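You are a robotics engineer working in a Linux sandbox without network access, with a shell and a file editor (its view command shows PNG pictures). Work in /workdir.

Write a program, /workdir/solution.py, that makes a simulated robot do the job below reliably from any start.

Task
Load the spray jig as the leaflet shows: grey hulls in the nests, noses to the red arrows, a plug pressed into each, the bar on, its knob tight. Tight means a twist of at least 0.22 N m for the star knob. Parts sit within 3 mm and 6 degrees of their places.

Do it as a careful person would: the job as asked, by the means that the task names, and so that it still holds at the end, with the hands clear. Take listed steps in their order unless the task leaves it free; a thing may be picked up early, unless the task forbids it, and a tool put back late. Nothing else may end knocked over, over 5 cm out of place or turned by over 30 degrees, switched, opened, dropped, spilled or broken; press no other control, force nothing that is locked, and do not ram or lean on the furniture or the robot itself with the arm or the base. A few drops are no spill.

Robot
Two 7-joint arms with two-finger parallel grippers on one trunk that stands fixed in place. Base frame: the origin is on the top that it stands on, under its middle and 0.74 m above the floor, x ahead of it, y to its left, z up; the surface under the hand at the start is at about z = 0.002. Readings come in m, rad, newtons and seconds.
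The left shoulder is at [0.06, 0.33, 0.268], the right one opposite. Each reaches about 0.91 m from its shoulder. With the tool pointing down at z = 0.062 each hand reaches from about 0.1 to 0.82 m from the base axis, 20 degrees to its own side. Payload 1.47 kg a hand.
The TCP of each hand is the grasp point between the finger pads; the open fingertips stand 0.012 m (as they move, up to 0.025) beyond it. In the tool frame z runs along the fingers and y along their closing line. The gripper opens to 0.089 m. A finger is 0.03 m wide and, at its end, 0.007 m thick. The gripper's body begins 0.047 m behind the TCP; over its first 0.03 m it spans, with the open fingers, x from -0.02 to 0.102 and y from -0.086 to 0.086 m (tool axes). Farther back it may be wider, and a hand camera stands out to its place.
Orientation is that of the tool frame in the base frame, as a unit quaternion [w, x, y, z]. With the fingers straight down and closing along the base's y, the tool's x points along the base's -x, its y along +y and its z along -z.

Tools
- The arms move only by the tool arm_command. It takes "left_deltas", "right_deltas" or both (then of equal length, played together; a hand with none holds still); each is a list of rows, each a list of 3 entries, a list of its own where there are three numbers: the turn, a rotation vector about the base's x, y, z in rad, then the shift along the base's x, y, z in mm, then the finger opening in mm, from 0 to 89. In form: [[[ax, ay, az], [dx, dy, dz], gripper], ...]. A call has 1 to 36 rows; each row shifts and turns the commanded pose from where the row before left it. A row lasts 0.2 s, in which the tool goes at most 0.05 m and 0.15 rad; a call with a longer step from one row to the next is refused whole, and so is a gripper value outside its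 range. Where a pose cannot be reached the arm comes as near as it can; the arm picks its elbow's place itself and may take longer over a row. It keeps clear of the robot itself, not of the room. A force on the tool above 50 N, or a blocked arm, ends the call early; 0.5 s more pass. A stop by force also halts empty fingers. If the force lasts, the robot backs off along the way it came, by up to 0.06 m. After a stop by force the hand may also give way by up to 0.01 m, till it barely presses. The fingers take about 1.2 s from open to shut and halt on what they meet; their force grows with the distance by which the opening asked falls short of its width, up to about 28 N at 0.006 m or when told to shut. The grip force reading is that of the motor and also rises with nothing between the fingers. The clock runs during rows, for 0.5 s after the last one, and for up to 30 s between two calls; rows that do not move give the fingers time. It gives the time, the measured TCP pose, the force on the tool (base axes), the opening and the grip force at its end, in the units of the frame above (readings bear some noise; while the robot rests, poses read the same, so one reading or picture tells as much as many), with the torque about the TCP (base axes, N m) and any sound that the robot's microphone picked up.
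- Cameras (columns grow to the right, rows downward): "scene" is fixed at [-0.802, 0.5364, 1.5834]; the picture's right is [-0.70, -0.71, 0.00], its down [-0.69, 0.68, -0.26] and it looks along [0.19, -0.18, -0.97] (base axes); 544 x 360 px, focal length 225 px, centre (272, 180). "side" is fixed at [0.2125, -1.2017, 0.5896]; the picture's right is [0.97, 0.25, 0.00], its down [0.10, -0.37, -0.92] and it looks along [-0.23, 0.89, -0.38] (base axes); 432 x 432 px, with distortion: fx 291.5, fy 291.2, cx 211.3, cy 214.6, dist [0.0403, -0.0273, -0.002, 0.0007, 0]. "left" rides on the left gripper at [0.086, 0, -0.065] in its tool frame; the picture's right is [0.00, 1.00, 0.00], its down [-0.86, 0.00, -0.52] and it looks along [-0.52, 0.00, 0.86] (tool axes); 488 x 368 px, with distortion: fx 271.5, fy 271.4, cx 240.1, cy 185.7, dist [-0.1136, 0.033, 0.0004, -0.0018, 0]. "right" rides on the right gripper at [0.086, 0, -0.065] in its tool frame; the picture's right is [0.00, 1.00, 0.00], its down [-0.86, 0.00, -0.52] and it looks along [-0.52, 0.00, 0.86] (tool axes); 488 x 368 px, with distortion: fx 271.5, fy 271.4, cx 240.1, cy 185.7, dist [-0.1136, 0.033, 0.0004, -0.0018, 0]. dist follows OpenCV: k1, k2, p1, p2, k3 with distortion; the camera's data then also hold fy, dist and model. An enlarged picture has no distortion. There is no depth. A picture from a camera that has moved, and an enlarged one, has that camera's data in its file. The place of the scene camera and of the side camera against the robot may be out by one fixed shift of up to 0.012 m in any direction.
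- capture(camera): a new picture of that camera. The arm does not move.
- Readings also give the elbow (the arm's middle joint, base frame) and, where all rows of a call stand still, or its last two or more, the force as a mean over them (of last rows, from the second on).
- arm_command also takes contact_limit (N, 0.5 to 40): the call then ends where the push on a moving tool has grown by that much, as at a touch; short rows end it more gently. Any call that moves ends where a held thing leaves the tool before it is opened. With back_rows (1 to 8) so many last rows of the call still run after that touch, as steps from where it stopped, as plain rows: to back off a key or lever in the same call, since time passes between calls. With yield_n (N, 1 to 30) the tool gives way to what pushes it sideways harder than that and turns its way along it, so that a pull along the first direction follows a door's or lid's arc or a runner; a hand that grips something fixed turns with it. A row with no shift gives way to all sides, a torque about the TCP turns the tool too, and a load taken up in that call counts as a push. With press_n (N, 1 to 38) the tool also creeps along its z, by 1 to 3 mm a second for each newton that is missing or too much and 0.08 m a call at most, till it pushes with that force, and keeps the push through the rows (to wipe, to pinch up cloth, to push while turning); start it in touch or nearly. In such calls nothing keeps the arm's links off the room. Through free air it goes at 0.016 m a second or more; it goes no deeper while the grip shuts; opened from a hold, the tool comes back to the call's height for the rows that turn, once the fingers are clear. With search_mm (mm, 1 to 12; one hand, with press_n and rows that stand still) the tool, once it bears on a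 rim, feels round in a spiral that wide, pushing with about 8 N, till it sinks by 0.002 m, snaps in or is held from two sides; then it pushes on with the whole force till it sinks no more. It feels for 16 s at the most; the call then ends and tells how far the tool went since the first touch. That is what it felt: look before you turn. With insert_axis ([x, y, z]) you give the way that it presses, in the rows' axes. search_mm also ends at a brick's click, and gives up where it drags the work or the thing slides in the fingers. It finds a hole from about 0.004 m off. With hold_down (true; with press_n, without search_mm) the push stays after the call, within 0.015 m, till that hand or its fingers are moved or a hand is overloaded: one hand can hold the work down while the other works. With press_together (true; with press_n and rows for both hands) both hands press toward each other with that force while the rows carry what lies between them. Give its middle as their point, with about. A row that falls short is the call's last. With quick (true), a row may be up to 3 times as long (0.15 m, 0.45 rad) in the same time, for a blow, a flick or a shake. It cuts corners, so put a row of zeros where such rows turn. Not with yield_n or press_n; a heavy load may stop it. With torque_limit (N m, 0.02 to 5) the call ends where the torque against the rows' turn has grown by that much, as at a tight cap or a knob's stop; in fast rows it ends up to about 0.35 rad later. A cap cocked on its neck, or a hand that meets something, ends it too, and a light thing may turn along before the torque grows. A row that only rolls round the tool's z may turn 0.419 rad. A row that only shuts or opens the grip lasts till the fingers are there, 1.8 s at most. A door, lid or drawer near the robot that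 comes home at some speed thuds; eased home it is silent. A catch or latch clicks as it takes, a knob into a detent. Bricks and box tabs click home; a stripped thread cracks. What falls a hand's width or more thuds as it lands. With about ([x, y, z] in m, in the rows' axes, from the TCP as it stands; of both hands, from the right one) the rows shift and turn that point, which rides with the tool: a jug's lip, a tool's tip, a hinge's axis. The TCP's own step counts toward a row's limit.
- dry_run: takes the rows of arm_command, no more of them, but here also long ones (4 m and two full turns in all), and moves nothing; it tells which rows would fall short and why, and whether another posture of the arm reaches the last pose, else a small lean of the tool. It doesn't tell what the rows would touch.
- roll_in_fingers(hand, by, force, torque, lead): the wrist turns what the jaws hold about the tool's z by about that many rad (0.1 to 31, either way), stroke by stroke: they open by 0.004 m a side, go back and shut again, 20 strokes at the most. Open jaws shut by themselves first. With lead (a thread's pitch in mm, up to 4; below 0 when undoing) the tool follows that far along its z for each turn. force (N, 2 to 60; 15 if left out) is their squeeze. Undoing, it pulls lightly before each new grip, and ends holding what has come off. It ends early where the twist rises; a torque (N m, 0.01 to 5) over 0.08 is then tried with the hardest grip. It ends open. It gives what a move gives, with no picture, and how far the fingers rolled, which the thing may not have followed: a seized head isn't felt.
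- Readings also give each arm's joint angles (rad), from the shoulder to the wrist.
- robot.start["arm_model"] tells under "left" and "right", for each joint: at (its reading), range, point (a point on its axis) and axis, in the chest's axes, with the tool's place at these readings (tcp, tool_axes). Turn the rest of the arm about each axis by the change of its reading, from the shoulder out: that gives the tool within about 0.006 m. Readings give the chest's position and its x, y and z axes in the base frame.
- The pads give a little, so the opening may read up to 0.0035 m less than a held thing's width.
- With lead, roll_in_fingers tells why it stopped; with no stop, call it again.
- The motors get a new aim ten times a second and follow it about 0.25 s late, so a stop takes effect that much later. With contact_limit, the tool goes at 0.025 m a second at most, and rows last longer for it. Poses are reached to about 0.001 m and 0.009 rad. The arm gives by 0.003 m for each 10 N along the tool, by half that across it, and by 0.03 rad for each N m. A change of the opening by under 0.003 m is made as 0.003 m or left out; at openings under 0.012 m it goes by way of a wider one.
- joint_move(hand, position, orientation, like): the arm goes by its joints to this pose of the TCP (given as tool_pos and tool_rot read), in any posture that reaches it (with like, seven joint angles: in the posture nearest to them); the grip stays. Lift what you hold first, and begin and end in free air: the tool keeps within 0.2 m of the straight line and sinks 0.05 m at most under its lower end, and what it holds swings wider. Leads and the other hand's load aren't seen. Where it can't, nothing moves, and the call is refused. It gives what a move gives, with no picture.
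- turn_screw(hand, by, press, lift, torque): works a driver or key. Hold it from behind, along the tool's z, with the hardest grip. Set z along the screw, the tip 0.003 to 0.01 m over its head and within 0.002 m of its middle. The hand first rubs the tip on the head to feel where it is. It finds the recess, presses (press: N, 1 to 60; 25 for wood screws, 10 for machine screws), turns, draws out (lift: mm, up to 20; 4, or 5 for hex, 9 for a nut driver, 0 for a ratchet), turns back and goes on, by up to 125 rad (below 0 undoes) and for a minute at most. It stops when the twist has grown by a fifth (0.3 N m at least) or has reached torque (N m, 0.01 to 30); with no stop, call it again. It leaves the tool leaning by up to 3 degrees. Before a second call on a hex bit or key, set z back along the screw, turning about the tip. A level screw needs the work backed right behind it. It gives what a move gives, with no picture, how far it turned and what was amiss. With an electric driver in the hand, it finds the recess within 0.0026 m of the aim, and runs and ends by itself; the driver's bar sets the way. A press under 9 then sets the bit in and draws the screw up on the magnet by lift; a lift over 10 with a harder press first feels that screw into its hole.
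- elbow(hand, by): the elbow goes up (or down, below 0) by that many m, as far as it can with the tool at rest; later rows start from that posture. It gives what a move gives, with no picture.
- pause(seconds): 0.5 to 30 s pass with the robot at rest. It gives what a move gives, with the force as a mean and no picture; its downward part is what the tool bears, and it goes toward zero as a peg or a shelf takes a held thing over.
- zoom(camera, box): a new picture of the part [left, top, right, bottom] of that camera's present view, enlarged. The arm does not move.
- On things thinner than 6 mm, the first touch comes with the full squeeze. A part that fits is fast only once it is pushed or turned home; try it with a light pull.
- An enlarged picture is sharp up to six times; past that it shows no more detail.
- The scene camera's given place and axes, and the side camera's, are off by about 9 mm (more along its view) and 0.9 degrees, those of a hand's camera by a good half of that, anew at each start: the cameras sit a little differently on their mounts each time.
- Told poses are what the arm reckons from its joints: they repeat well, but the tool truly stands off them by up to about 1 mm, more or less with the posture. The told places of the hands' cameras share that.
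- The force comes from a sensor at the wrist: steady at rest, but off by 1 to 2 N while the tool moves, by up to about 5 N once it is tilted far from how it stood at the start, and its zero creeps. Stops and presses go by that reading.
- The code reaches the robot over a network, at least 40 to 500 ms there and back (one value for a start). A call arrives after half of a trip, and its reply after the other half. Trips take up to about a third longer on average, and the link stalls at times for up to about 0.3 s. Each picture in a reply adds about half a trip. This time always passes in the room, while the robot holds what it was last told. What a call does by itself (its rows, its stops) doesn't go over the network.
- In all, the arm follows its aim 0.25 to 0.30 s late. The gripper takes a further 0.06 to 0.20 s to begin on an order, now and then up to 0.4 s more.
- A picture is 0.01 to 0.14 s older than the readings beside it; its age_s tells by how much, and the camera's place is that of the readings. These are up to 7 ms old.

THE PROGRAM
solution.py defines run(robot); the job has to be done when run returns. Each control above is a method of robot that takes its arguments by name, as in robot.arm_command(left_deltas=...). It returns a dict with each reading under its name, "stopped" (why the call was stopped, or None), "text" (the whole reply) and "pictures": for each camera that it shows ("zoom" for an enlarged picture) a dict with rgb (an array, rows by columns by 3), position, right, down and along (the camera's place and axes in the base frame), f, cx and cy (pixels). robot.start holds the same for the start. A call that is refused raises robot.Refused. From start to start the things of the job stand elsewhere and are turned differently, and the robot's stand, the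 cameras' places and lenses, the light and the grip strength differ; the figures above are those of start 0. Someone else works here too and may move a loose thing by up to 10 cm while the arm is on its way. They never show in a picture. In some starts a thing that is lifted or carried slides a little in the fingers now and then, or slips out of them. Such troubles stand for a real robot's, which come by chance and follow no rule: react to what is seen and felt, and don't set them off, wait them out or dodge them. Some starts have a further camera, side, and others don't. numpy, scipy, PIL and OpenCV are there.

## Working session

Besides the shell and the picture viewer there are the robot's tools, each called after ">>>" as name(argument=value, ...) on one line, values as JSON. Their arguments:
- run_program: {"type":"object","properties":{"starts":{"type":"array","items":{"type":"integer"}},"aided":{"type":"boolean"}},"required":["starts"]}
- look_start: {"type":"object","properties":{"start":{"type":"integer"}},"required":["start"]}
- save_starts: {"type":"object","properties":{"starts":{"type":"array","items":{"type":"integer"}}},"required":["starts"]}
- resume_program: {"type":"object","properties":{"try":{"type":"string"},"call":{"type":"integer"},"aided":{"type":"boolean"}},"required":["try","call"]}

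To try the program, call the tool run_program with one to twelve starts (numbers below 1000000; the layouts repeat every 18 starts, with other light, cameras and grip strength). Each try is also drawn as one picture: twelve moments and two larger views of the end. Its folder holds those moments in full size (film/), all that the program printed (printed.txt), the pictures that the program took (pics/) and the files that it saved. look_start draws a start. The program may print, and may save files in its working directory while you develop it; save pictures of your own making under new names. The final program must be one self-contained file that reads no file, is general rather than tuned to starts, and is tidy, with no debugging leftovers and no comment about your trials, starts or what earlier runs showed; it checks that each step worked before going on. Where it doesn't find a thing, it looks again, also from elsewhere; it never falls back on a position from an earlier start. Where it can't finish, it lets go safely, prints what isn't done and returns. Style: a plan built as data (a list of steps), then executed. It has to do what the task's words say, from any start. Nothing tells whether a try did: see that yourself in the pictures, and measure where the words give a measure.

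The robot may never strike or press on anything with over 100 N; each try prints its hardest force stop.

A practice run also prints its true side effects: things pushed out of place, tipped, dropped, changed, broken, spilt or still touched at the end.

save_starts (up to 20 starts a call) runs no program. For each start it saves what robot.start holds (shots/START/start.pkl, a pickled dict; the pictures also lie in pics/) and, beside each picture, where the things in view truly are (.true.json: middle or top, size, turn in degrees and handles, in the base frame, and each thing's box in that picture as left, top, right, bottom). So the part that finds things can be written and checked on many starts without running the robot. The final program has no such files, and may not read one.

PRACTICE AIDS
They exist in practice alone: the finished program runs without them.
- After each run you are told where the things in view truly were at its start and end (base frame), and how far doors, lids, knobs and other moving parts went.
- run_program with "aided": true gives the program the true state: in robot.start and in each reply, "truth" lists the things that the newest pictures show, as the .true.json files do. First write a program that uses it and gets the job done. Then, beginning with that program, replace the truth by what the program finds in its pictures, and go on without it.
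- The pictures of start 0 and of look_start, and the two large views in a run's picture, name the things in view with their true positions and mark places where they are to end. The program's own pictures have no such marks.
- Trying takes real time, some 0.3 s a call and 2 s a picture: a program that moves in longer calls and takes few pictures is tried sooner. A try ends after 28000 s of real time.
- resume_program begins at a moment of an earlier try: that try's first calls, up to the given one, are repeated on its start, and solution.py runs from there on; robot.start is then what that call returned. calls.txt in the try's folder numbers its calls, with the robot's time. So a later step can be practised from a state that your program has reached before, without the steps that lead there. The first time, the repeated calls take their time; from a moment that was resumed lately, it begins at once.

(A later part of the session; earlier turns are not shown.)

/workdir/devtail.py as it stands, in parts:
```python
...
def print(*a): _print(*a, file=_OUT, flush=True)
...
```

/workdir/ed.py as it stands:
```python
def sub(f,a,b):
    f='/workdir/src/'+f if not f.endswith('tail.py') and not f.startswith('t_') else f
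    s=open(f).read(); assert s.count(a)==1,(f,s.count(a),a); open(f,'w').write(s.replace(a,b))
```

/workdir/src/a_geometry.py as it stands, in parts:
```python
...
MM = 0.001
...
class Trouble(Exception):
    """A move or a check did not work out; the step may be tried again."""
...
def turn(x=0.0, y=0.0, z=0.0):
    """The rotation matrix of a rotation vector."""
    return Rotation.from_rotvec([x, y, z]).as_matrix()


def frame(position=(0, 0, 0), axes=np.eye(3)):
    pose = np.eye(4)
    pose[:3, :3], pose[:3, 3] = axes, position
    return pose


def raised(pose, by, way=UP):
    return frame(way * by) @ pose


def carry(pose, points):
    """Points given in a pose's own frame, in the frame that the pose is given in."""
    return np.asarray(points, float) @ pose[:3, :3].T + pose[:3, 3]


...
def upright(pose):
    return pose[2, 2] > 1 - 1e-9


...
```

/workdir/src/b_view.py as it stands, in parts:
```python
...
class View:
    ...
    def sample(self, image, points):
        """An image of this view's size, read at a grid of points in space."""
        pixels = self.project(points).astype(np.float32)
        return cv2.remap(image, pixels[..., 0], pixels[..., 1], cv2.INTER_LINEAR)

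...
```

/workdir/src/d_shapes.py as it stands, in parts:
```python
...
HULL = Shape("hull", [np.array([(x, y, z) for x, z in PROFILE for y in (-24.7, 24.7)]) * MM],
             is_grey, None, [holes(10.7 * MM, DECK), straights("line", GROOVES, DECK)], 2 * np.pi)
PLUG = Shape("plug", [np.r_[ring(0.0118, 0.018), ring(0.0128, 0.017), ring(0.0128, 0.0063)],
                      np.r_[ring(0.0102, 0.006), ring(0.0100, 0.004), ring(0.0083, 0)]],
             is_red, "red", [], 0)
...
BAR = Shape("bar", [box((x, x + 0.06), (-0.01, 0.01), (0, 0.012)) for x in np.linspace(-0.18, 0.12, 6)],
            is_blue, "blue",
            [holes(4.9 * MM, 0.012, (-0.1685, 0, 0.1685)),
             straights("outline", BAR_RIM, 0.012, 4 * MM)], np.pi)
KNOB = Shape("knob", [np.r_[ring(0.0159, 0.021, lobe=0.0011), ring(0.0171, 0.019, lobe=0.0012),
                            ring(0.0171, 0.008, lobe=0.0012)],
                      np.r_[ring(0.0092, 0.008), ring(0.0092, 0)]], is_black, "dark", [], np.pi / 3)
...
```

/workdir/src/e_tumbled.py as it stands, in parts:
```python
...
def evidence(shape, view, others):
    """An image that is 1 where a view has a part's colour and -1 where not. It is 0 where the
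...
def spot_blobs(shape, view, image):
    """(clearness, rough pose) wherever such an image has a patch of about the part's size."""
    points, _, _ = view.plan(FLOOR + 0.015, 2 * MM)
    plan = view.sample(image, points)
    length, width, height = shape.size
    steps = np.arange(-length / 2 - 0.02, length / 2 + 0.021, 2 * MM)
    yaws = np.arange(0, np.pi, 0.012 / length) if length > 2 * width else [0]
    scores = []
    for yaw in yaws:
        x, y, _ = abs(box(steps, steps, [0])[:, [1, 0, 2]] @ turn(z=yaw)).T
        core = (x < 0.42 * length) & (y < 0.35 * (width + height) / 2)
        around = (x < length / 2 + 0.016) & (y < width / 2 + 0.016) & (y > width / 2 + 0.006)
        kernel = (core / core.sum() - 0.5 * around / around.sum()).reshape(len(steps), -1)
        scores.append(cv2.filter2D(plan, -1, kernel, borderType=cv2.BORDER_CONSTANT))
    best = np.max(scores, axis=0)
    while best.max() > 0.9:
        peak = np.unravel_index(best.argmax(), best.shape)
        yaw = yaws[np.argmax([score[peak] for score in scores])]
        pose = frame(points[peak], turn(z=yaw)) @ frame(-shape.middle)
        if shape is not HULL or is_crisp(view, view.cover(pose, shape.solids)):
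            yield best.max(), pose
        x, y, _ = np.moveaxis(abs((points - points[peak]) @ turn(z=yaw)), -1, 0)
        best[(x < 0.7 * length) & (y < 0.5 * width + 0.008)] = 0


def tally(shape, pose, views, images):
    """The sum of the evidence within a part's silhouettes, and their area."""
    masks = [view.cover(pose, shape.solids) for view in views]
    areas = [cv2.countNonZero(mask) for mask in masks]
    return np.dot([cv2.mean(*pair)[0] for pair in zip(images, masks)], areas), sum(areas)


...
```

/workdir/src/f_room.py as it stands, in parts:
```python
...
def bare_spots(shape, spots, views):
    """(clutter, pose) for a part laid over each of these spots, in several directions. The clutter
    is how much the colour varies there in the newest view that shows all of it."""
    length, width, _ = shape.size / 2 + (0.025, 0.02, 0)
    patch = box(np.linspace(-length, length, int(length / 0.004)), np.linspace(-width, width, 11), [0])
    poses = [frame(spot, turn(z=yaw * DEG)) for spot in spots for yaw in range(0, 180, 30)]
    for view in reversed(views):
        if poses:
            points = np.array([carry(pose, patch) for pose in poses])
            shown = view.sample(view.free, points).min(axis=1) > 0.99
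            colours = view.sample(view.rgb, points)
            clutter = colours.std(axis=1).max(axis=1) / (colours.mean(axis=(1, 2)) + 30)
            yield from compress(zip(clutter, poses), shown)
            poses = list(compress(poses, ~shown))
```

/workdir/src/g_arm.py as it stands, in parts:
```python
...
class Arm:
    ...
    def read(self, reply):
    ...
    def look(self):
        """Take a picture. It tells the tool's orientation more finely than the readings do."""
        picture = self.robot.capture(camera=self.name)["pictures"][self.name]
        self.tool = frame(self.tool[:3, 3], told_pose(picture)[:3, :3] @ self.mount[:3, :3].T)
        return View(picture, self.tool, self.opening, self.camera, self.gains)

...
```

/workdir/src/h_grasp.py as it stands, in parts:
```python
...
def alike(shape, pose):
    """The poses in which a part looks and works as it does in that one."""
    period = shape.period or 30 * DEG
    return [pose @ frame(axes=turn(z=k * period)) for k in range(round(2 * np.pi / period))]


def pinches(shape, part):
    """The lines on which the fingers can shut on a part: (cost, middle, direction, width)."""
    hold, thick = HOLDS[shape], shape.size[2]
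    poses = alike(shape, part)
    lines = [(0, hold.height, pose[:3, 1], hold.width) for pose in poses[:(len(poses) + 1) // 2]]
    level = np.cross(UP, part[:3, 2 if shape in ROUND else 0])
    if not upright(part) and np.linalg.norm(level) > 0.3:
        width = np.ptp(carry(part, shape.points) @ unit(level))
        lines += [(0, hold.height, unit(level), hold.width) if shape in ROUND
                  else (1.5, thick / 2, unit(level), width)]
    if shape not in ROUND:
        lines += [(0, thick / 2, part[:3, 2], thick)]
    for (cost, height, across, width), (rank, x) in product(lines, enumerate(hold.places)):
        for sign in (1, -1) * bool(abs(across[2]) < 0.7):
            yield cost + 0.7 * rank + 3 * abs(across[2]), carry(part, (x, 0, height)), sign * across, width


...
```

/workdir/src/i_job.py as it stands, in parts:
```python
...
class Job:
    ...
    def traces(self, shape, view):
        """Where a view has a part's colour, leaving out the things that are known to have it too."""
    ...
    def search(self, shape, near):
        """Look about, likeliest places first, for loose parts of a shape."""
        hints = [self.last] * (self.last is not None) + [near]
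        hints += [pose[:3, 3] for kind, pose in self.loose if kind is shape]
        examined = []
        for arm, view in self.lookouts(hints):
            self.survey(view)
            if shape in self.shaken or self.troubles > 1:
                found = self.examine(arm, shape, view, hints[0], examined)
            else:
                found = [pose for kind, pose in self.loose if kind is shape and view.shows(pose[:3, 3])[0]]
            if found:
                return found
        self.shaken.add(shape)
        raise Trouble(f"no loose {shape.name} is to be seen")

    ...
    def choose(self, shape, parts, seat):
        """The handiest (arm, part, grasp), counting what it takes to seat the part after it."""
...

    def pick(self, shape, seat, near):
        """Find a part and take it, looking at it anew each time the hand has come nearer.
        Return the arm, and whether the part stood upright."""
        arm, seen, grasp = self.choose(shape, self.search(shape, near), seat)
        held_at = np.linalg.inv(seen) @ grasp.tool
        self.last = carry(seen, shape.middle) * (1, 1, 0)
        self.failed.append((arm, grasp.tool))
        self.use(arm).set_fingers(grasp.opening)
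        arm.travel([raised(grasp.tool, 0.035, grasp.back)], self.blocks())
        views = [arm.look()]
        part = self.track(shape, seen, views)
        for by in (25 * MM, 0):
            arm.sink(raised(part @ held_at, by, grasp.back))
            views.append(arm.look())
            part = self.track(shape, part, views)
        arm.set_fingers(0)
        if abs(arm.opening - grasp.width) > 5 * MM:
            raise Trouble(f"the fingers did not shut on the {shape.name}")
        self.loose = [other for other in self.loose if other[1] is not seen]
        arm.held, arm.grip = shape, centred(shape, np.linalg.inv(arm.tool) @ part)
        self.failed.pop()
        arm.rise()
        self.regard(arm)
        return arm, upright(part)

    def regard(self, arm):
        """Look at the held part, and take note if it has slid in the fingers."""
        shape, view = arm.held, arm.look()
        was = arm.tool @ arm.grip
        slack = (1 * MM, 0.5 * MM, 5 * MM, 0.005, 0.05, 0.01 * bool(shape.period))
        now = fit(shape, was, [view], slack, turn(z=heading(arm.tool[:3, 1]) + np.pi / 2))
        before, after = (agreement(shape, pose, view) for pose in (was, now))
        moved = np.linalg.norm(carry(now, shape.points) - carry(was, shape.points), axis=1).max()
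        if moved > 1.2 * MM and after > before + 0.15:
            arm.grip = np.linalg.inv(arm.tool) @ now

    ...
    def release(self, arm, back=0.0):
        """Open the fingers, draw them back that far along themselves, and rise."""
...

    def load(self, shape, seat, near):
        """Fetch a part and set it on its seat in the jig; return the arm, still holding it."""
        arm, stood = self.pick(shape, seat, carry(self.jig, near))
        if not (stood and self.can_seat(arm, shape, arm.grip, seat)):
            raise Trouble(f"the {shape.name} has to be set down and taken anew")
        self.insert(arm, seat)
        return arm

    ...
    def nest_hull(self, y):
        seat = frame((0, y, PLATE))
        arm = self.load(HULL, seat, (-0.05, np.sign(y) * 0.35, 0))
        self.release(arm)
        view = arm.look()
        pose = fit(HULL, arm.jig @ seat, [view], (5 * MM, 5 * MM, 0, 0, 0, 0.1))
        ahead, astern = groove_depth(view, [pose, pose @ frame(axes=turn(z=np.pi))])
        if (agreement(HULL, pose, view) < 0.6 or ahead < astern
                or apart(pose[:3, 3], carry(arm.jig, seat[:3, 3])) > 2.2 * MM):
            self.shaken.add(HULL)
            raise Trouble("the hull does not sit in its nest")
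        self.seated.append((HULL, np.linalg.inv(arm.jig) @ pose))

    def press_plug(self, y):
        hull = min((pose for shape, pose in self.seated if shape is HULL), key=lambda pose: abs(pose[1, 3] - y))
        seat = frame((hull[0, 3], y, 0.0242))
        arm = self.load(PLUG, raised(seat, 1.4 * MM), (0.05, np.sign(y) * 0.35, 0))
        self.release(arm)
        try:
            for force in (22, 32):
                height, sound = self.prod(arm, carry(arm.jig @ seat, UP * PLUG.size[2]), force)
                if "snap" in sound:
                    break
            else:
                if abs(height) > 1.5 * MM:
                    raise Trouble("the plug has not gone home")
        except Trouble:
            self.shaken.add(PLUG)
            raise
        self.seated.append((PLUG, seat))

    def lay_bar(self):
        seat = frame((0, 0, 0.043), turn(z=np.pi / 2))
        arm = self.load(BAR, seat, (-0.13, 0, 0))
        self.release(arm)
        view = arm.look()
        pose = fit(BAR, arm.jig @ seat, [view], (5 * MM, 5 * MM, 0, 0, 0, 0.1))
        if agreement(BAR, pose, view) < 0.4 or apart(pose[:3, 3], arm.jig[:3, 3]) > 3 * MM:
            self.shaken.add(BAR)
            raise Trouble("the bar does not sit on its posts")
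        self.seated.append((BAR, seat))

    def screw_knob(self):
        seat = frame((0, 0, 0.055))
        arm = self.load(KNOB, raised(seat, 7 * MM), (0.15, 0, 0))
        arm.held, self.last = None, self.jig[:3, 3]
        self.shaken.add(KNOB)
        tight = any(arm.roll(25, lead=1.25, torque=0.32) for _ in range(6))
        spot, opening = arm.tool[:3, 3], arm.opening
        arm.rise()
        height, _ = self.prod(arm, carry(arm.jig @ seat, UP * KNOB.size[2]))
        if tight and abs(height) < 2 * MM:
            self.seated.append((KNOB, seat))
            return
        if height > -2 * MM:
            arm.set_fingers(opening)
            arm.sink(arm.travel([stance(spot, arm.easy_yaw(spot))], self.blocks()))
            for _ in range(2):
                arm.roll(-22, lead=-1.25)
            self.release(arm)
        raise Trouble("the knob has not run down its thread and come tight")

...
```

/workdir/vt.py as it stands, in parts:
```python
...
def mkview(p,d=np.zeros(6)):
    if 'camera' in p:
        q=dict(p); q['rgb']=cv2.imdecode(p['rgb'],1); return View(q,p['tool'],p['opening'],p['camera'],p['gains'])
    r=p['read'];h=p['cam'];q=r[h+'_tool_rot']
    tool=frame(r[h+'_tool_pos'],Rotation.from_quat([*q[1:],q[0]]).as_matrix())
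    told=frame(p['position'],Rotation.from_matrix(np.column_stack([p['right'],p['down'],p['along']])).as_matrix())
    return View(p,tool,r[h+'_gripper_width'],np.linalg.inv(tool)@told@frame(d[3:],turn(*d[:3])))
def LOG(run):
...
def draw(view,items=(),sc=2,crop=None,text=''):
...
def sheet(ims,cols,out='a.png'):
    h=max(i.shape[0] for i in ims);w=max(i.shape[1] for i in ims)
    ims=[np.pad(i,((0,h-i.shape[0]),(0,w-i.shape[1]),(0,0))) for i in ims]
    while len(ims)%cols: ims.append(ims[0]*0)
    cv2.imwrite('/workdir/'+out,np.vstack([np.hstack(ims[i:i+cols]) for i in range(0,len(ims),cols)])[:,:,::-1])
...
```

>>> run_program(starts=[30], aided=true)

```text
start 30: the program ran to its end; ended at 876 s after 534 calls; force stops 0; side effects: none; picture: runs/030_start30/film.png
truly, at the start (base frame, m): primed hull middle [0.353, 0.381, 0.017], turned -68.0 degrees; primed hull middle [0.382, 0.304, 0.017], turned -73.0 degrees; primed hull middle [0.334, -0.384, 0.017], turned 69.0 degrees; primed hull middle [0.303, -0.46, 0.017], turned -115.0 degrees; clamp bar middle [0.468, -0.057, 0.008], turned -90.0 degrees; masking plug middle [0.224, -0.338, 0.015], turned -113.0 degrees; masking plug middle [0.192, -0.413, 0.015], turned -113.0 degrees; star knob middle [0.21, -0.09, 0.011], turned -47.0 degrees; leaflet middle [0.637, -0.057, 0.133], turned -89.0 degrees; blue kitting tray middle [0.325, 0.327, 0.007], turned -70.0 degrees; blue kitting tray middle [0.277, -0.404, 0.007], turned -113.0 degrees
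truly, at the end (base frame, m): primed hull middle [0.37, 0.006, 0.021], turned -90.0 degrees; primed hull middle [0.369, 0.081, 0.021], turned -90.0 degrees; primed hull middle [0.369, -0.087, 0.021], turned -90.0 degrees; primed hull middle [0.368, -0.161, 0.021], turned -90.0 degrees; clamp bar middle [0.365, 0.341, 0.019], turned 60.0 degrees; masking plug middle [0.364, -0.161, 0.033], turned -93.0 degrees; masking plug middle [0.365, -0.087, 0.033], turned -50.0 degrees; star knob middle [0.21, -0.09, 0.011], turned -47.0 degrees; blue kitting tray middle [0.325, 0.327, 0.007], turned -70.0 degrees; blue kitting tray middle [0.277, -0.405, 0.007], turned -113.0 degrees; shipping label middle [0.259, -0.76, 0.075], turned -90.0 degrees; label feeder middle [0.285, -0.76, 0.038], turned -90.0 degrees; green model box middle [0.074, -0.72, 0.021], turned -2.0 degrees
 END real 955s cpu 165s robot 876s calls 534 pics 191
```

```bash
cd /workdir && grep -n -v "^ " runs/030_start30/dev.txt | cut -c1-150; grep -n -E "RESOLVE|CHOOSE|SETDOWN|PROD|SLID" runs/030_start30/dev.txt | sed -E 's/ +/ /g; s/up\([^)]*\) //' | cut -c1-200
```

```text
11:Done: jig located with the right camera
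22:Done: jig located with the left camera
59:Done: hull in nest 2
96:Done: hull in nest 1
135:Done: hull in nest 3
174:Done: hull in nest 4
218:Done: plug in hull 3
260:Done: plug in hull 4
303:Done: plug in hull 2
344:Done: plug in hull 1
382:bar on its posts: the bar does not sit on its posts
554:bar on its posts: the bar does not go onto its seat
557:bar on its posts: the bar slipped out of the fingers
632:bar on its posts: the left hand met something on its way down
712:bar on its posts: the bar has to be set down and taken anew
792:bar on its posts: the bar is not where it was seen
864:bar on its posts: the left hand met something on its way down
938:bar on its posts: the fingers did not shut on the bar
1012:bar on its posts: the fingers did not shut on the bar
1086:bar on its posts: the fingers did not shut on the bar
1159:bar on its posts: the left hand met something on its way down
1232:bar on its posts: the fingers did not shut on the bar
1341:bar on its posts: the right hand met something on its way down
1446:bar on its posts: the fingers did not shut on the bar
1520:bar on its posts: the fingers did not shut on the bar
1594:bar on its posts: the fingers did not shut on the bar
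1597:Not done: bar on its posts; knob tight; hands clear
29: CHOOSE left [349.0 379.8 3.9] yaw -157.8 cost 0.0 att [-158. 0. 0.] w 50+16 cpu 0.1
65: CHOOSE left [378.9 303.1 3.3] yaw -162.7 cost 0.0 att [-163. 0. 0.] w 50+16 cpu 0.0
91: SLID [365.8 80.3 14.3] yaw -179.6 [366.1 80.3 11.8] yaw -179.4 up(-3.2,-0.1,1.00)
105: CHOOSE right [338.0 -385.4 4.4] yaw -20.9 cost 0.0 att [159. 0. 0.] w 50+16 cpu 0.1
143: CHOOSE right [298.9 -458.6 3.8] yaw 155.3 cost 0.0 att [155. 0. 0.] w 50+16 cpu 0.0
165: SLID [364.9 -159.8 77.2] yaw 179.9 [365.5 -160.0 74.9] yaw 179.9 up(-3.2,0.2,1.00)
181: CHOOSE right [190.0 -414.1 3.0] yaw 0.0 cost 0.8 att [150. -22. 0.] w 26+16 cpu 0.3
203: SLID [365.8 -85.5 78.2] yaw 60.0 [365.8 -85.6 76.7] yaw 60.0 up(0.3,0.1,1.00)
217: PROD 0.2 snap 
224: CHOOSE right [222.5 -336.7 3.0] yaw 0.0 cost 0.8 att [180. -22. 0.] w 26+16 cpu 0.2
259: PROD 0.2 snap 
267: CHOOSE left [268.6 261.5 3.0] yaw 0.0 cost 0.4 att [150. -12. 0.] w 26+16 cpu 0.2
302: PROD -0.1 snap 
308: CHOOSE left [239.9 339.9 3.0] yaw 0.0 cost 0.8 att [180. -22. 0.] w 26+16 cpu 0.2
343: PROD -0.1 snap 
352: CHOOSE left [468.4 -57.5 2.0] yaw -90.2 cost 0.0 att [90. 0. 0.] w 20+16 cpu 0.0
447: RESOLVE bar x3 rough [368. -45. 18.] -> [365.9 -39.4 41.7] yaw 90.4 tilt 0 | true [0.365, -0.04, 0.048] yaw -90.0 tilt 0 err [ 0.9 0.6 -0.3] cpu 4
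448: CHOOSE left [365.9 -39.4 41.7] yaw 90.4 cost 0.0 att [90. 0. 0.] w 20+16 cpu 0.0
624: RESOLVE bar x3 rough [378. 50. 18.] -> [389.9 48.8 36.7] yaw 139.0 tilt 14 | true [0.389, 0.047, 0.043] yaw -41.0 tilt 13 err [ 0.9 0.4 -0.5] cpu 4
625: CHOOSE left [389.9 48.8 36.7] yaw 139.0 cost 6.8 att [141. -22. -11.] w 20+6 cpu 1.1
700: RESOLVE bar x3 rough [402. 38. 18.] -> [389.5 47.9 36.8] yaw 138.9 tilt 13 | true [0.389, 0.047, 0.043] yaw -41.0 tilt 13 err [ 0.5 -0.4 -0.3] cpu 5
701: CHOOSE left [389.5 47.9 36.8] yaw 138.9 cost 6.5 att [135. 12. -10.] w 20+6 cpu 1.1
715: SETDOWN [363.2 339.2 26.9] yaw -120.0 tilt 8 att [-120. 14. 0.]
783: RESOLVE bar x3 rough [314. 409. 18.] -> [399.4 372.0 61.0] yaw 35.7 tilt 167 | true [0.363, 0.339, 0.019] yaw 60.0 tilt 0 err [36.6 34.4 36.1] cpu 5
784: CHOOSE left [399.4 372.0 61.0] yaw 35.7 cost 5.0 att [-143. -0. -10.] w 20+16 cpu 0.3
857: RESOLVE bar x3 rough [317. 411. 18.] -> [344.4 354.4 40.4] yaw 29.8 tilt 165 | true [0.363, 0.339, 0.019] yaw 60.0 tilt 0 err [-18. 16.8 15.6] cpu 5
858: CHOOSE left [344.4 354.4 40.4] yaw 29.8 cost 4.9 att [-148. 0. -9.] w 20+16 cpu 0.3
929: RESOLVE bar x3 rough [315. 410. 18.] -> [372.7 344.5 60.0] yaw 30.4 tilt 166 | true [0.364, 0.34, 0.019] yaw 60.0 tilt 0 err [ 9.8 5.5 35.2] cpu 5
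930: CHOOSE left [372.7 344.5 60.0] yaw 30.4 cost 4.7 att [-149. 0. -3.] w 20+16 cpu 0.3
1002: RESOLVE bar x3 rough [320. 412. 18.] -> [318.3 350.6 35.2] yaw 22.6 tilt 164 | true [0.364, 0.34, 0.019] yaw 60.0 tilt 0 err [-44.2 11.2 10.4] cpu 5
1003: CHOOSE left [318.3 350.6 35.2] yaw 22.6 cost 4.5 att [-157. 0. -0.] w 20+16 cpu 0.3
1076: RESOLVE bar x3 rough [318. 412. 18.] -> [312.5 352.5 32.1] yaw 22.4 tilt 163 | true [0.364, 0.34, 0.019] yaw 60.0 tilt 0 err [-50.6 14. 7.4] cpu 5
1077: CHOOSE left [312.5 352.5 32.1] yaw 22.4 cost 5.0 att [25. -0. 10.] w 20+16 cpu 0.4
1151: RESOLVE bar x3 rough [315. 410. 18.] -> [363.8 364.3 44.2] yaw 34.7 tilt 164 | true [0.364, 0.34, 0.019] yaw 60.0 tilt 0 err [-0.2 25.9 19.4] cpu 5
1152: CHOOSE left [363.8 364.3 44.2] yaw 34.7 cost 5.2 att [-143. 0. -13.] w 20+16 cpu 0.3
1223: RESOLVE bar x3 rough [317. 410. 18.] -> [312.9 360.3 29.6] yaw 21.3 tilt 163 | true [0.365, 0.341, 0.019] yaw 60.0 tilt 0 err [-51.2 20.8 4.9] cpu 5
1224: CHOOSE left [312.9 360.3 29.6] yaw 21.3 cost 5.0 att [-156. 0. -10.] w 20+16 cpu 0.6
1333: RESOLVE bar x3 rough [ 288. -324. 18.] -> [294.6 -325.8 15.3] yaw 158.5 tilt 170 | true [0.365, 0.341, 0.019] yaw 60.0 tilt 0 err [ -70.6 -667.9 -9.6] cpu 4
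1334: CHOOSE right [294.6 -325.8 15.3] yaw 158.5 cost 4.8 att [158. 0. 10.] w 20+16 cpu 0.3
1436: RESOLVE bar x3 rough [299. 407. 18.] -> [269.6 340.5 55.6] yaw 15.3 tilt 174 | true [0.365, 0.341, 0.019] yaw 60.0 tilt 0 err [-94.7 -0.3 30.7] cpu 6
1437: CHOOSE left [269.6 340.5 55.6] yaw 15.3 cost 5.0 att [-165. -12. -0.] w 20+16 cpu 0.3
1510: RESOLVE bar x3 rough [319. 413. 18.] -> [366.2 351.3 57.2] yaw 26.9 tilt 165 | true [0.365, 0.341, 0.019] yaw 60.0 tilt 0 err [ 2.3 11.3 32.4] cpu 5
1511: CHOOSE left [366.2 351.3 57.2] yaw 26.9 cost 4.7 att [28. 0. 4.] w 20+16 cpu 0.4
1584: RESOLVE bar x3 rough [317. 411. 18.] -> [313.8 351.9 39.0] yaw 17.4 tilt 164 | true [0.365, 0.341, 0.019] yaw 60.0 tilt 0 err [-49.5 11. 14.2] cpu 5
1585: CHOOSE left [313.8 351.9 39.0] yaw 17.4 cost 4.7 att [-164. 0. 4.] w 20+16 cpu 0.4
```

View /workdir/runs/030_start30/film.png

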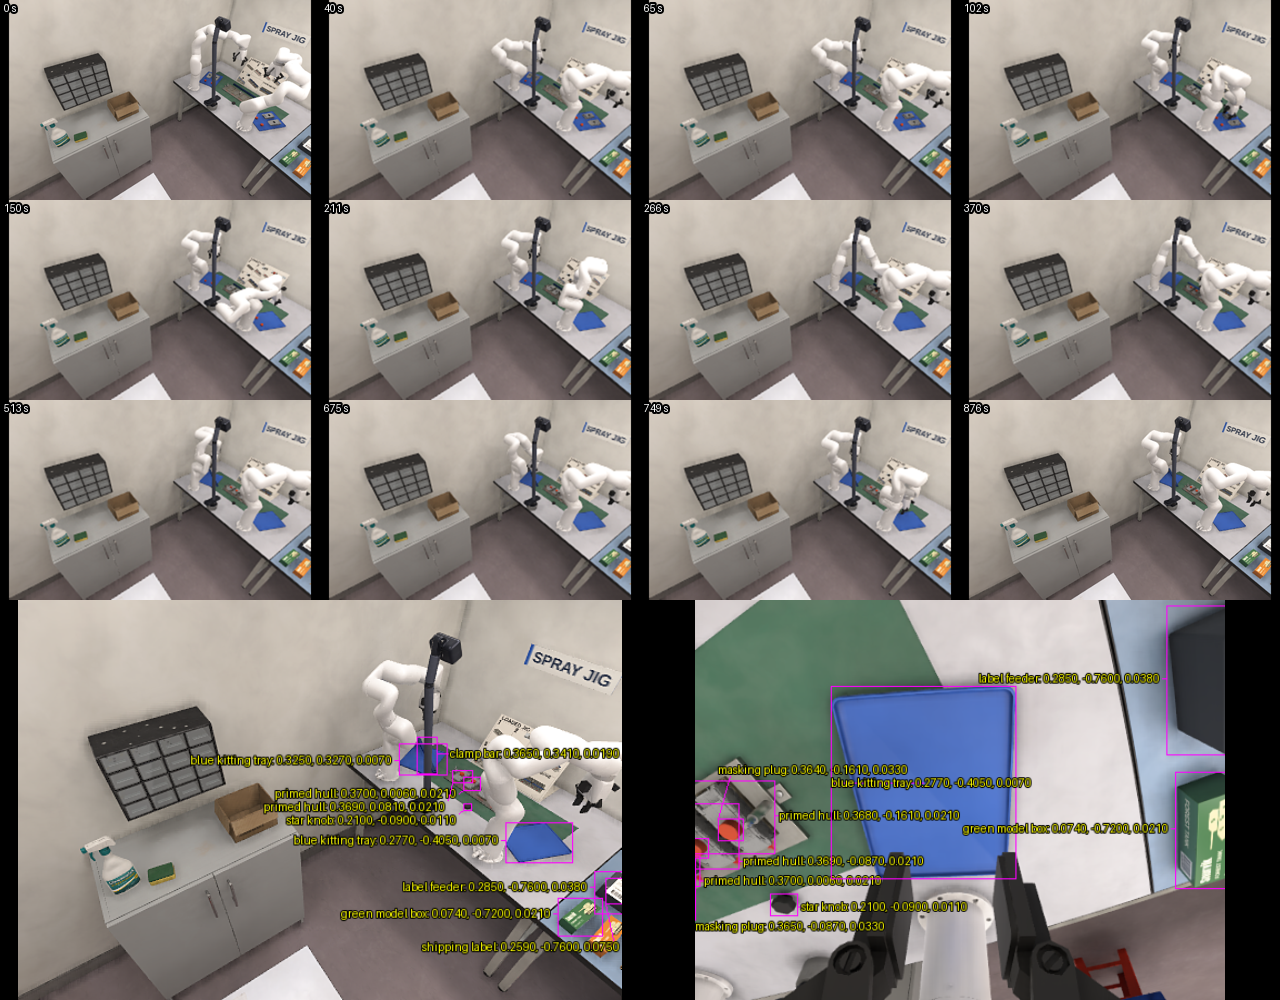

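```bash
cd /workdir && ./L 030 349 382 | cut -c1-190; echo ...; ./L 030 448 490 | cut -c1-190; ./L 030 548 557 | cut -c1-250; cat > t1.py <<'E'
from vt import *
import re
L=LOG('030'); txt=open('runs/030_start30/dev.txt').read().split('\n')
ids=[int(re.search(r'pic(\d+)',l).group(1)) for l in txt[378:382]+txt[715:790] if re.search(r' pic\d+',l)]
print(ids)
sheet([draw(mkview(L[i]),sc=1,text=str(i)) for i in ids[:6]],3)
E
python3 t1.py
```

```text
 sight plug [353.4 8.8 3.0] yaw 0.0 agree 0.97 | true [0.365, 0.007, 0.033] yaw -96.0 tilt 0 err [-11.6 1.8 -21. ]
 sight bar [468.4 -57.5 2.0] yaw -90.2 agree 0.99 | true [0.468, -0.057, 0.008] yaw -90.0 tilt 0 err [0.4 -0.5 -0. ]
 sight knob [212.4 -91.5 3.0] yaw 14.8 agree 0.77 | true [0.21, -0.09, 0.011] yaw -47.0 tilt 5 err [2.4 -1.5 2.5]
 CHOOSE left [468.4 -57.5 2.0] yaw -90.2 cost 0.0 att [90. 0. 0.] w 20+16 cpu 0.0
 #207 314s l set_fingers<pick<load<lay_bar [451.7 -2.2 248.5] [139.7 23. 0.1] F[0.0, 0.1, -0.1] w36.0 
 #208 315s l swing<travel<pick<load [468.7 -57.2 102.1] [89.8 -0.1 -0.2] F[0.0, 0.2, -0.1] w36.0 
 #209 pic69 l look<pick<load<lay_bar 
 fit track bar x1 [468.8 -58.0 2.3] yaw -90.1 moved [0.4 -0.6 0.3] agree [0.97] | true [0.468, -0.057, 0.008] yaw -90.0 tilt 0 err [0.8 -1. 0.3]
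 fit track bar x1 [468.8 -58.1 2.3] yaw -90.1 moved [-0. -0. 0.] agree [0.97] | true [0.468, -0.057, 0.008] yaw -90.0 tilt 0 err [0.8 -1.1 0.3]
 fit track bar x1 [468.8 -58.1 2.3] yaw -90.1 moved [-0. -0. 0.] agree [0.97] | true [0.468, -0.057, 0.008] yaw -90.0 tilt 0 err [0.8 -1.1 0.3]
 #210 319s l feel<sink<pick<load [468.4 -58.3 55.3] [89.9 0.2 0.1] F[0.0, 0.2, 0.0] w36.0 
 #211 pic70 l look<pick<load<lay_bar 
 fit track bar x1 [468.5 -57.9 2.1] yaw -90.2 moved [-0.3 0.2 -0.2] agree [0.93] | true [0.468, -0.057, 0.008] yaw -90.0 tilt 0 err [0.5 -0.9 0.1]
 fit track bar x2 [468.7 -58.0 2.3] yaw -90.1 moved [-0.1 0. -0. ] agree [0.97, 0.93] | true [0.468, -0.057, 0.008] yaw -90.0 tilt 0 err [0.7 -1. 0.3]
 #212 321s l feel<sink<pick<load [468.3 -57.7 30.6] [89.9 -0.2 -0.1] F[-0.2, 0.1, -0.1] w36.0 
 #213 pic71 l look<pick<load<lay_bar 
 fit track bar x1 [468.2 -57.7 1.9] yaw -90.2 moved [-0.5 0.4 -0.4] agree [0.93] | true [0.468, -0.057, 0.008] yaw -90.0 tilt 0 err [0.2 -0.7 -0.1]
 fit track bar x3 [468.5 -58.0 2.2] yaw -90.2 moved [-0.2 0.1 -0. ] agree [0.97, 0.93, 0.81] | true [0.468, -0.057, 0.008] yaw -90.0 tilt 0 err [0.5 -1. 0.2]
 #214 322s l set_fingers<pick<load<lay_bar [468.1 -57.8 30.6] [89.7 -0.2 -0.1] F[-0.3, 0.2, -0.1] w20.1 
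 #215 324s l follow<rise_or_fall<rise<pick [469.3 -57.9 106.7] [89.9 -0.2 -0.1] F[0.0, 0.3, -2.3] w20.1 
 #216 pic72 l look<regard<pick<load HELD bar [0.2 0.3 22.7] tilt 0 dyaw 90
 fit regard bar x1 [469.5 -58.0 78.2] yaw -90.0 up(-0.2,-0.2,1.00) moved [0.1 0.2 -0.2] agree [0.93] | true [0.469, -0.058, 0.084] yaw -90.0 tilt 0 err [0.5 -0. 0.2]
 #217 327s l swing<travel<insert<load [365.4 -40.3 107. ] [90.3 -0.2 0.1] F[-0.1, 0.3, -2.3] w20.1 
 #218 pic73 l look<regard<insert<load HELD bar [-0.2 0.4 23. ] tilt 0 dyaw 90
 fit regard bar x1 [365.5 -40.3 78.5] yaw -89.5 up(0.0,-0.4,1.00) moved [0.1 0.2 -0.2] agree [0.93] | true [0.365, -0.04, 0.084] yaw -90.0 tilt 0 err [0.5 -0.4 0.5]
 #219 328s l feel<sink<touch_down<insert [365.4 -40. 97.9] [90.3 -0.2 0.1] F[0.0, 0.1, -1.9] w20.1 
 #220 332s l feel<touch_down<insert<load [365.4 -40.2 71.5] [90.3 -0.2 0.1] F[-0.2, 0.2, -1.7] w20.1 TOUCH 
 #221 pic74 l look<regard<touch_down<insert HELD bar [-0.1 0.4 22.5] tilt 0 dyaw 90
 fit regard bar x1 [365.5 -40.3 42.6] yaw -89.5 up(0.1,-0.4,1.00) moved [0.1 0.1 -0.5] agree [0.78] | true [0.365, -0.04, 0.049] yaw -90.0 tilt 0 err [0.5 -0.3 -0.4]
 #222 334s l set_fingers<release<lay_bar<achieve [365.3 -40.3 71.6] [90.3 -0.2 0.1] F[0.0, 0.1, 0.1] w30.7 
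 #223 336s l follow<rise_or_fall<rise<release [365.6 -40.1 102.1] [90.3 -0.2 0.1] F[0.0, 0.1, -0.3] w30.7 
 #224 pic75 l look<lay_bar<achieve 
 fit lay_bar bar x1 [365.7 -34.0 43.4] yaw -89.6 moved [0.7 6.2 -0. ] agree [0.65] | true [0.365, -0.04, 0.048] yaw -90.0 tilt 0 err [0.7 6. 1.4]
bar on its posts: the bar does not sit on its posts
...
 CHOOSE left [365.9 -39.4 41.7] yaw 90.4 cost 0.0 att [90. 0. 0.] w 20+16 cpu 0.0
 #231 351s l set_fingers<pick<load<lay_bar [360.1 -96.2 128.4] [79.3 -30.2 0.1] F[0.0, 0.3, 0.4] w35.7 
 #232 352s l swing<travel<pick<load [365.6 -39.6 104.6] [90.3 0.2 0.1] F[-0.1, -0.1, 0.1] w35.7 
 #233 pic79 l look<pick<load<lay_bar 
 fit track bar x1 [365.4 -33.9 42.3] yaw 90.5 moved [-0.5 5.5 0.6] agree [0.62] | true [0.365, -0.04, 0.048] yaw -90.0 tilt 0 err [0.4 6.1 0.3]
 fit track bar x1 [365.4 -33.6 42.2] yaw 90.5 moved [-0. 0.2 -0.1] agree [0.62] | true [0.365, -0.04, 0.048] yaw -90.0 tilt 0 err [0.4 6.4 0.2]
 fit track bar x1 [365.4 -33.6 42.2] yaw 90.5 moved [-0. 0.2 -0.1] agree [0.62] | true [0.365, -0.04, 0.048] yaw -90.0 tilt 0 err [0.4 6.4 0.2]
 #234 354s l feel<sink<pick<load [365.7 -33.7 95.1] [90.3 0.1 0.1] F[0.0, 0.1, 0.1] w35.7 
 #235 pic80 l look<pick<load<lay_bar 
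 fit track bar x1 [365.7 -33.1 42.2] yaw 90.5 moved [0.3 0.5 -0. ] agree [0.6] | true [0.365, -0.04, 0.048] yaw -90.0 tilt 0 err [0.7 6.9 0.2]
 fit track bar x2 [365.6 -33.3 42.2] yaw 90.5 moved [0.1 0.4 -0.1] agree [0.62, 0.6] | true [0.365, -0.04, 0.048] yaw -90.0 tilt 0 err [0.6 6.7 0.2]
 #236 356s l feel<sink<pick<load [365.6 -33.3 70.2] [90.6 -0.3 -0.2] F[-0.2, 0.0, 0.2] w35.7 
 #237 pic81 l look<pick<load<lay_bar 
 fit track bar x1 [365.4 -31.3 42.2] yaw 90.5 moved [-0.1 1.9 0. ] agree [0.68] | true [0.365, -0.04, 0.048] yaw -90.0 tilt 0 err [0.4 8.7 0.2]
 fit track bar x3 [365.5 -32.9 41.9] yaw 90.5 moved [-0. 0.3 -0.3] agree [0.6, 0.6, 0.72] | true [0.365, -0.04, 0.048] yaw -90.0 tilt 0 err [0.5 7.1 -0.1]
 #238 358s l set_fingers<pick<load<lay_bar [365.2 -33.2 70.3] [90.4 -0.3 -0.2] F[-1.5, 0.7, 0.8] w20.1 
 #239 360s l follow<rise_or_fall<rise<pick [365.3 -32.3 107.3] [90.8 -0.3 -0.2] F[-0.1, 0.0, -2.1] w20.1 
 #240 pic82 l look<regard<pick<load HELD bar [6.8 0.5 22.3] tilt 0 dyaw 90
 fit regard bar x1 [365.7 -32.7 73.2] yaw 90.9 up(-0.3,-0.4,1.00) moved [0.3 -0.6 -5.7] agree [0.5] | true [0.365, -0.039, 0.085] yaw -89.0 tilt 0 err [0.7 6.3 -5.8]
 #241 361s l swing<travel<insert<load [364.6 -40.7 106.3] [90.3 -0.4 -0.2] F[-0.3, 0.2, -1.8] w20.1 
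 #242 pic83 l look<regard<insert<load HELD bar [6.5 -0.3 22.3] tilt 0 dyaw 90
 fit regard bar x1 [365.0 -41.1 72.2] yaw 90.4 up(-0.3,-0.3,1.00) moved [0.3 -0.6 -5.7] agree [0.5] | true [0.365, -0.047, 0.084] yaw -90.0 tilt 0 err [-0. 5.9 -5.8]
 #243 362s l feel<sink<touch_down<insert [364.3 -40.3 97.6] [90.3 -0.4 -0.2] F[-0.3, -0.1, -1.9] w20.1 
 #244 364s l feel<touch_down<insert<load [365.1 -40.4 91.3] [90.3 -0.4 -0.2] F[-0.3, -0.1, -1.9] w20.1 TOUCH 
 #245 pic84 l look<regard<touch_down<insert HELD bar [6.7 0.2 21.3] tilt 0 dyaw 90
 fit regard bar x1 [365.5 -40.7 57.3] yaw 90.5 up(-0.3,-0.4,1.00) moved [0.3 -0.6 -5.6] agree [0.49] | true [0.365, -0.047, 0.07] yaw -90.0 tilt 0 err [0.5 6.2 -6.7]
 #246 366s l follow<insert<load<lay_bar [365.1 -40.8 93.2] [90.3 -0.3 -0.2] F[-0.3, 0.0, -1.7] w20.1 
 #247 367s l feel<sink<touch_down<insert [365.1 -39.2 93.5] [90.3 -0.2 0.5] F[0.0, 0.0, -2.0] w20.1 
 #248 369s l feel<touch_down<insert<load [365.4 -38.7 91.4] [90.3 -0.3 0.5] F[-0.4, 0.1, -2.1] w20.1 TOUCH 
 #249 pic85 l look<regard<touch_down<insert HELD bar [7.4 0.3 21.4] tilt 1 dyaw 90
 fit regard bar x1 [365.4 -39.1 57.3] yaw 90.5 up(0.4,-0.3,1.00) moved [0.2 -0.6 -5.6] agree [0.48] | true [0.365, -0.046, 0.07] yaw -90.0 tilt 1 err [0.4 6.9 -6.7]
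 #250 370s l follow<insert<load<lay_bar [365.5 -38.8 93.4] [90.3 -0.2 0.5] F[-0.2, 0.0, -2.1] w20.1 
 #251 371s l feel<sink<touch_down<insert [364.1 -40.4 93.4] [89.8 0. 0.2] F[-0.2, 0.1, -2.1] w20.1 
 #252 373s l feel<touch_down<insert<load [363.8 -40.1 91.3] [89.8 0. 0.2] F[0.0, 0.1, -1.7] w20.1 TOUCH 
 #253 pic86 l look<regard<touch_down<insert HELD bar [6.9 -0.3 21.3] tilt 0 dyaw 90
 fit regard bar x1 [364.0 -40.6 57.2] yaw 90.0 up(-0.0,-0.1,1.00) moved [0.2 -0.6 -5.6] agree [0.49] | true [0.364, -0.047, 0.07] yaw -90.0 tilt 0 err [0. 6.4 -6.8]
 #254 374s l follow<insert<load<lay_bar [363.6 -40.2 93.1] [89.8 0. 0.2] F[-0.1, 0.1, -2.2] w20.1 
 #255 375s l feel<sink<touch_down<insert [364.3 -41. 93.7] [90.3 -0.4 -0.2] F[-0.2, 0.1, -2.0] w20.1 
 #256 377s l feel<touch_down<insert<load [364.2 -41.2 91.3] [90.3 -0.5 -0.2] F[-0.3, 0.0, -2.1] w20.1 TOUCH 
 #257 pic87 l look<regard<touch_down<insert HELD bar [7. 0.3 22.2] tilt 0 dyaw 90
 fit regard bar x1 [364.6 -41.5 57.3] yaw 90.5 up(-0.3,-0.5,1.00) moved [0.3 -0.6 -5.6] agree [0.5] | true [0.364, -0.048, 0.069] yaw -90.0 tilt 0 err [0.6 6.5 -5.7]
 #258 378s l follow<insert<load<lay_bar [364.1 -41.1 92.9] [90.3 -0.4 -0.2] F[-0.1, 0.1, -2.1] w20.1 
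 #259 379s l feel<sink<touch_down<insert [365.2 -41.4 93.5] [90.3 -0.4 -0.2] F[-0.2, 0.1, -2.3] w20.1 
 fit regard bar x1 [368.3 -39.8 57.3] yaw 90.6 up(-0.1,-0.5,1.00) moved [0.3 -0.6 -5.7] agree [0.51] | true [0.368, -0.046, 0.069] yaw -90.0 tilt 0 err [0.3 6.2 -5.7]
 #306 427s l follow<insert<load<lay_bar [367.8 -39.3 93.1] [90.3 -0.5 -0. ] F[-0.1, 0.1, -2.2] w20.1 
 #307 428s l feel<sink<touch_down<insert [366. -38.3 93.3] [90.3 -0.5 -0. ] F[0.0, 0.1, -2.2] w20.1 
 #308 429s l feel<touch_down<insert<load [366.4 -38.6 91.3] [90.3 -0.5 -0. ] F[-0.3, 0.0, -2.1] w20.1 TOUCH 
 #309 pic100 l look<regard<touch_down<insert HELD bar [6.6 0.4 22.2] tilt 0 dyaw 90
 fit regard bar x1 [366.7 -38.9 57.2] yaw 90.6 up(-0.1,-0.5,1.00) moved [0.2 -0.6 -5.7] agree [0.5] | true [0.366, -0.045, 0.069] yaw -90.0 tilt 0 err [0.7 6.1 -5.8]
bar on its posts: the bar does not go onto its seat
 #310 431s l follow<rise_or_fall<rise<make_ready [365.7 -38. 107. ] [90.3 -0.5 -0. ] F[-0.3, 0.0, -2.3] w20.1 
 #311 436s l swing<travel<put_aside<make_ready [360.5 103.4 117.8] [126.9 0.1 -0.4] F[-0.9, 0.5, -0.7] w0.0 stopped (left hand): the held thing left the tool; the commanded pose is now the measured one 
bar on its posts: the bar slipped out of the fingers
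[75, 113, 114, 115, 116, 117]
```

View /workdir/a.png

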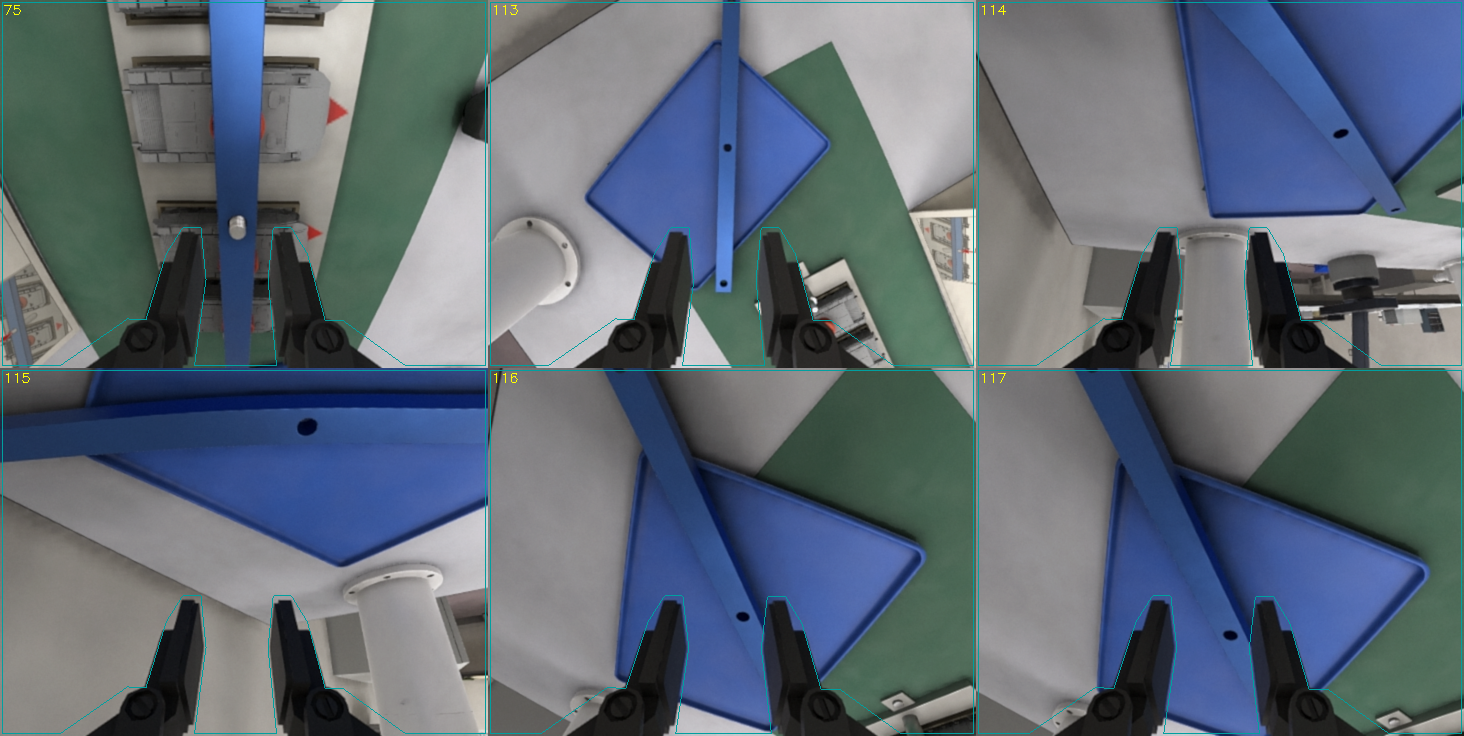

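```bash
cd /workdir && python3 - <<'E'
from ed import sub
sub('f_room.py','''    is how much the colour varies there in the newest view that shows all of it."""''','''    is how much the colour varies there, or is the part's own, in the newest view that shows it."""''')
sub('f_room.py','''            shown = view.sample(view.free, points).min(axis=1) > 0.99
            colours = view.sample(view.rgb, points)
            clutter = colours.std(axis=1).max(axis=1) / (colours.mean(axis=(1, 2)) + 30)
            yield from compress(zip(clutter, poses), shown)
            poses = list(compress(poses, ~shown))
''','''            known = view.sample(view.free, points) > 0.99
            shown = known.mean(axis=1) > 0.85
            for pose, colours, seen in compress(zip(poses, view.sample(view.rgb, points), known), shown):
                colours = colours[seen]
                spread = colours.std(axis=0).max() / (colours.mean() + 30)
                yield spread + shape.tint(colours).mean() * (shape is BAR) + 0.5 * np.mean(~seen), pose
            poses = list(compress(poses, ~shown))
''')
sub('f_room.py','''is how much the colour varies there, or is the part's own, in the newest view that shows it."""''','''is how much the colour varies there in the newest view that shows it. The bar would be hard
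    to make out on a blue tray."""''')
sub('e_tumbled.py','while best.max() > 0.9:','while best.max() > (1.15 if shape is BAR else 0.9):')
sub('i_job.py','''    def pick(self, shape, seat, near):
        """Find a part and take it, looking at it anew each time the hand has come nearer.
        Return the arm, and whether the part stood upright."""
        arm, seen, grasp = self.choose(shape, self.search(shape, near), seat)''','''    def pick(self, shape, parts, seat):
        """Take one of these parts, looking at it anew each time the hand has come nearer.
        Return the arm, and whether the part stood upright."""
        arm, seen, grasp = self.choose(shape, parts, seat)''')
sub('i_job.py','''    def load(self, shape, seat, near):
        """Fetch a part and set it on its seat in the jig; return the arm, still holding it."""
        arm, stood = self.pick(shape, seat, carry(self.jig, near))''','''    def load(self, shape, parts, seat):
        """Fetch one of these parts and set it on its seat; return the arm, still holding it."""
        arm, stood = self.pick(shape, parts, seat)''')
sub('i_job.py','''        """Look about, likeliest places first, for loose parts of a shape."""
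        hints = [self.last] * (self.last is not None) + [near]''','''        """Look about for loose parts of a shape; `near` is the likeliest place in the jig's frame."""
        hints = [self.last] * (self.last is not None) + [carry(self.jig, near)]''')
sub('i_job.py','self.load(HULL, seat, (-0.05, np.sign(y) * 0.35, 0))','self.load(HULL, self.search(HULL, (-0.05, np.sign(y) * 0.35, 0)), seat)')
sub('i_job.py','self.load(PLUG, raised(seat, 1.4 * MM), (0.05, np.sign(y) * 0.35, 0))','self.load(PLUG, self.search(PLUG, (0.05, np.sign(y) * 0.35, 0)), raised(seat, 1.4 * MM))')
sub('i_job.py','self.load(KNOB, raised(seat, 7 * MM), (0.15, 0, 0))','self.load(KNOB, self.search(KNOB, (0.15, 0, 0)), raised(seat, 7 * MM))')
s=open('src/i_job.py').read()
a=s.index('    def lay_bar'); b=s.index('    def screw_knob')
s=s[:a]+'''    def lay_bar(self):
        seat = frame((0, 0, 0.0425), turn(z=np.pi / 2))
        parts = self.search(BAR, (-0.13, 0, 0))
        if not any(stray(BAR, pose, self.jig @ seat) < 4 * MM for pose in alike(BAR, parts[0])):
            arm = self.load(BAR, parts, seat)
            self.release(arm)
            view = arm.look()
            hits, area = tally(BAR, arm.jig @ seat, [view], [self.traces(BAR, view)])
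            if hits < 0.6 * area:
                self.shaken.add(BAR)
                raise Trouble("the bar does not sit on its posts")
        self.seated.append((BAR, seat))

'''+s[b:]
s=s.replace('''        moved = np.linalg.norm(carry(now, shape.points) - carry(was, shape.points), axis=1).max()
        if moved > 1.2 * MM and after''','''        if stray(shape, now, was) > 1.2 * MM and after''')
open('src/i_job.py','w').write(s)
sub('h_grasp.py','''def pinches(shape, part):''','''def stray(shape, a, b):
    """How far a part's farthest point moves from one pose to another."""
    return np.linalg.norm(carry(a, shape.points) - carry(b, shape.points), axis=1).max()


def pinches(shape, part):''')
E
cat > t1.py <<'E'
from vt import *
import glob
for d in sorted(glob.glob('runs/02[78]*')+glob.glob('runs/030*')):
    L=pickle.load(open(d+'/log.pkl','rb'))
    for p in L:
        if 'lay_bar' in p['tag'] and ('inspect' in p['tag'] or p['tag'].startswith('look<lay_bar')):
            v=mkview(p); seat=p['jig']@frame((0, 0, 0.0425), turn(z=np.pi / 2))
            print(d,[round(np.divide(*tally(BAR,frame(s)@seat,[v],[evidence(BAR,v,[])])),2) for s in ((0,0,0),(0.003,0,0),(0,0,0.017))])
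E
python3 t1.py; python3 t_rec.py bar 3; python3 build.py
```

```text
runs/027_start19 [np.float64(0.86), np.float64(0.61), np.float64(0.62)]
runs/028_start27 [np.float64(0.82), np.float64(0.7), np.float64(0.59)]
runs/028_start29 [np.float64(0.83), np.float64(0.68), np.float64(0.59)]
runs/028_start31 [np.float64(0.83), np.float64(0.63), np.float64(0.58)]
runs/028_start36 [np.float64(0.81), np.float64(0.63), np.float64(0.57)]
runs/030_start30 [np.float64(0.8), np.float64(0.67), np.float64(0.56)]
roll [216. 298.] | r c6.6 lean0>-7/0 tilt8 at[21. -1.] (0+3s) | SEAT r 
roll [ 228. -219.] | r c7.8 lean-22>-22/0 tilt1 at[21. -1.] (0+3s) | SEAT r 
roll [ 180. -267.] | r c8.7 lean45>45/0 tilt1 at[21. -1.] (1+3s) | SEAT r 
1733 lines
```

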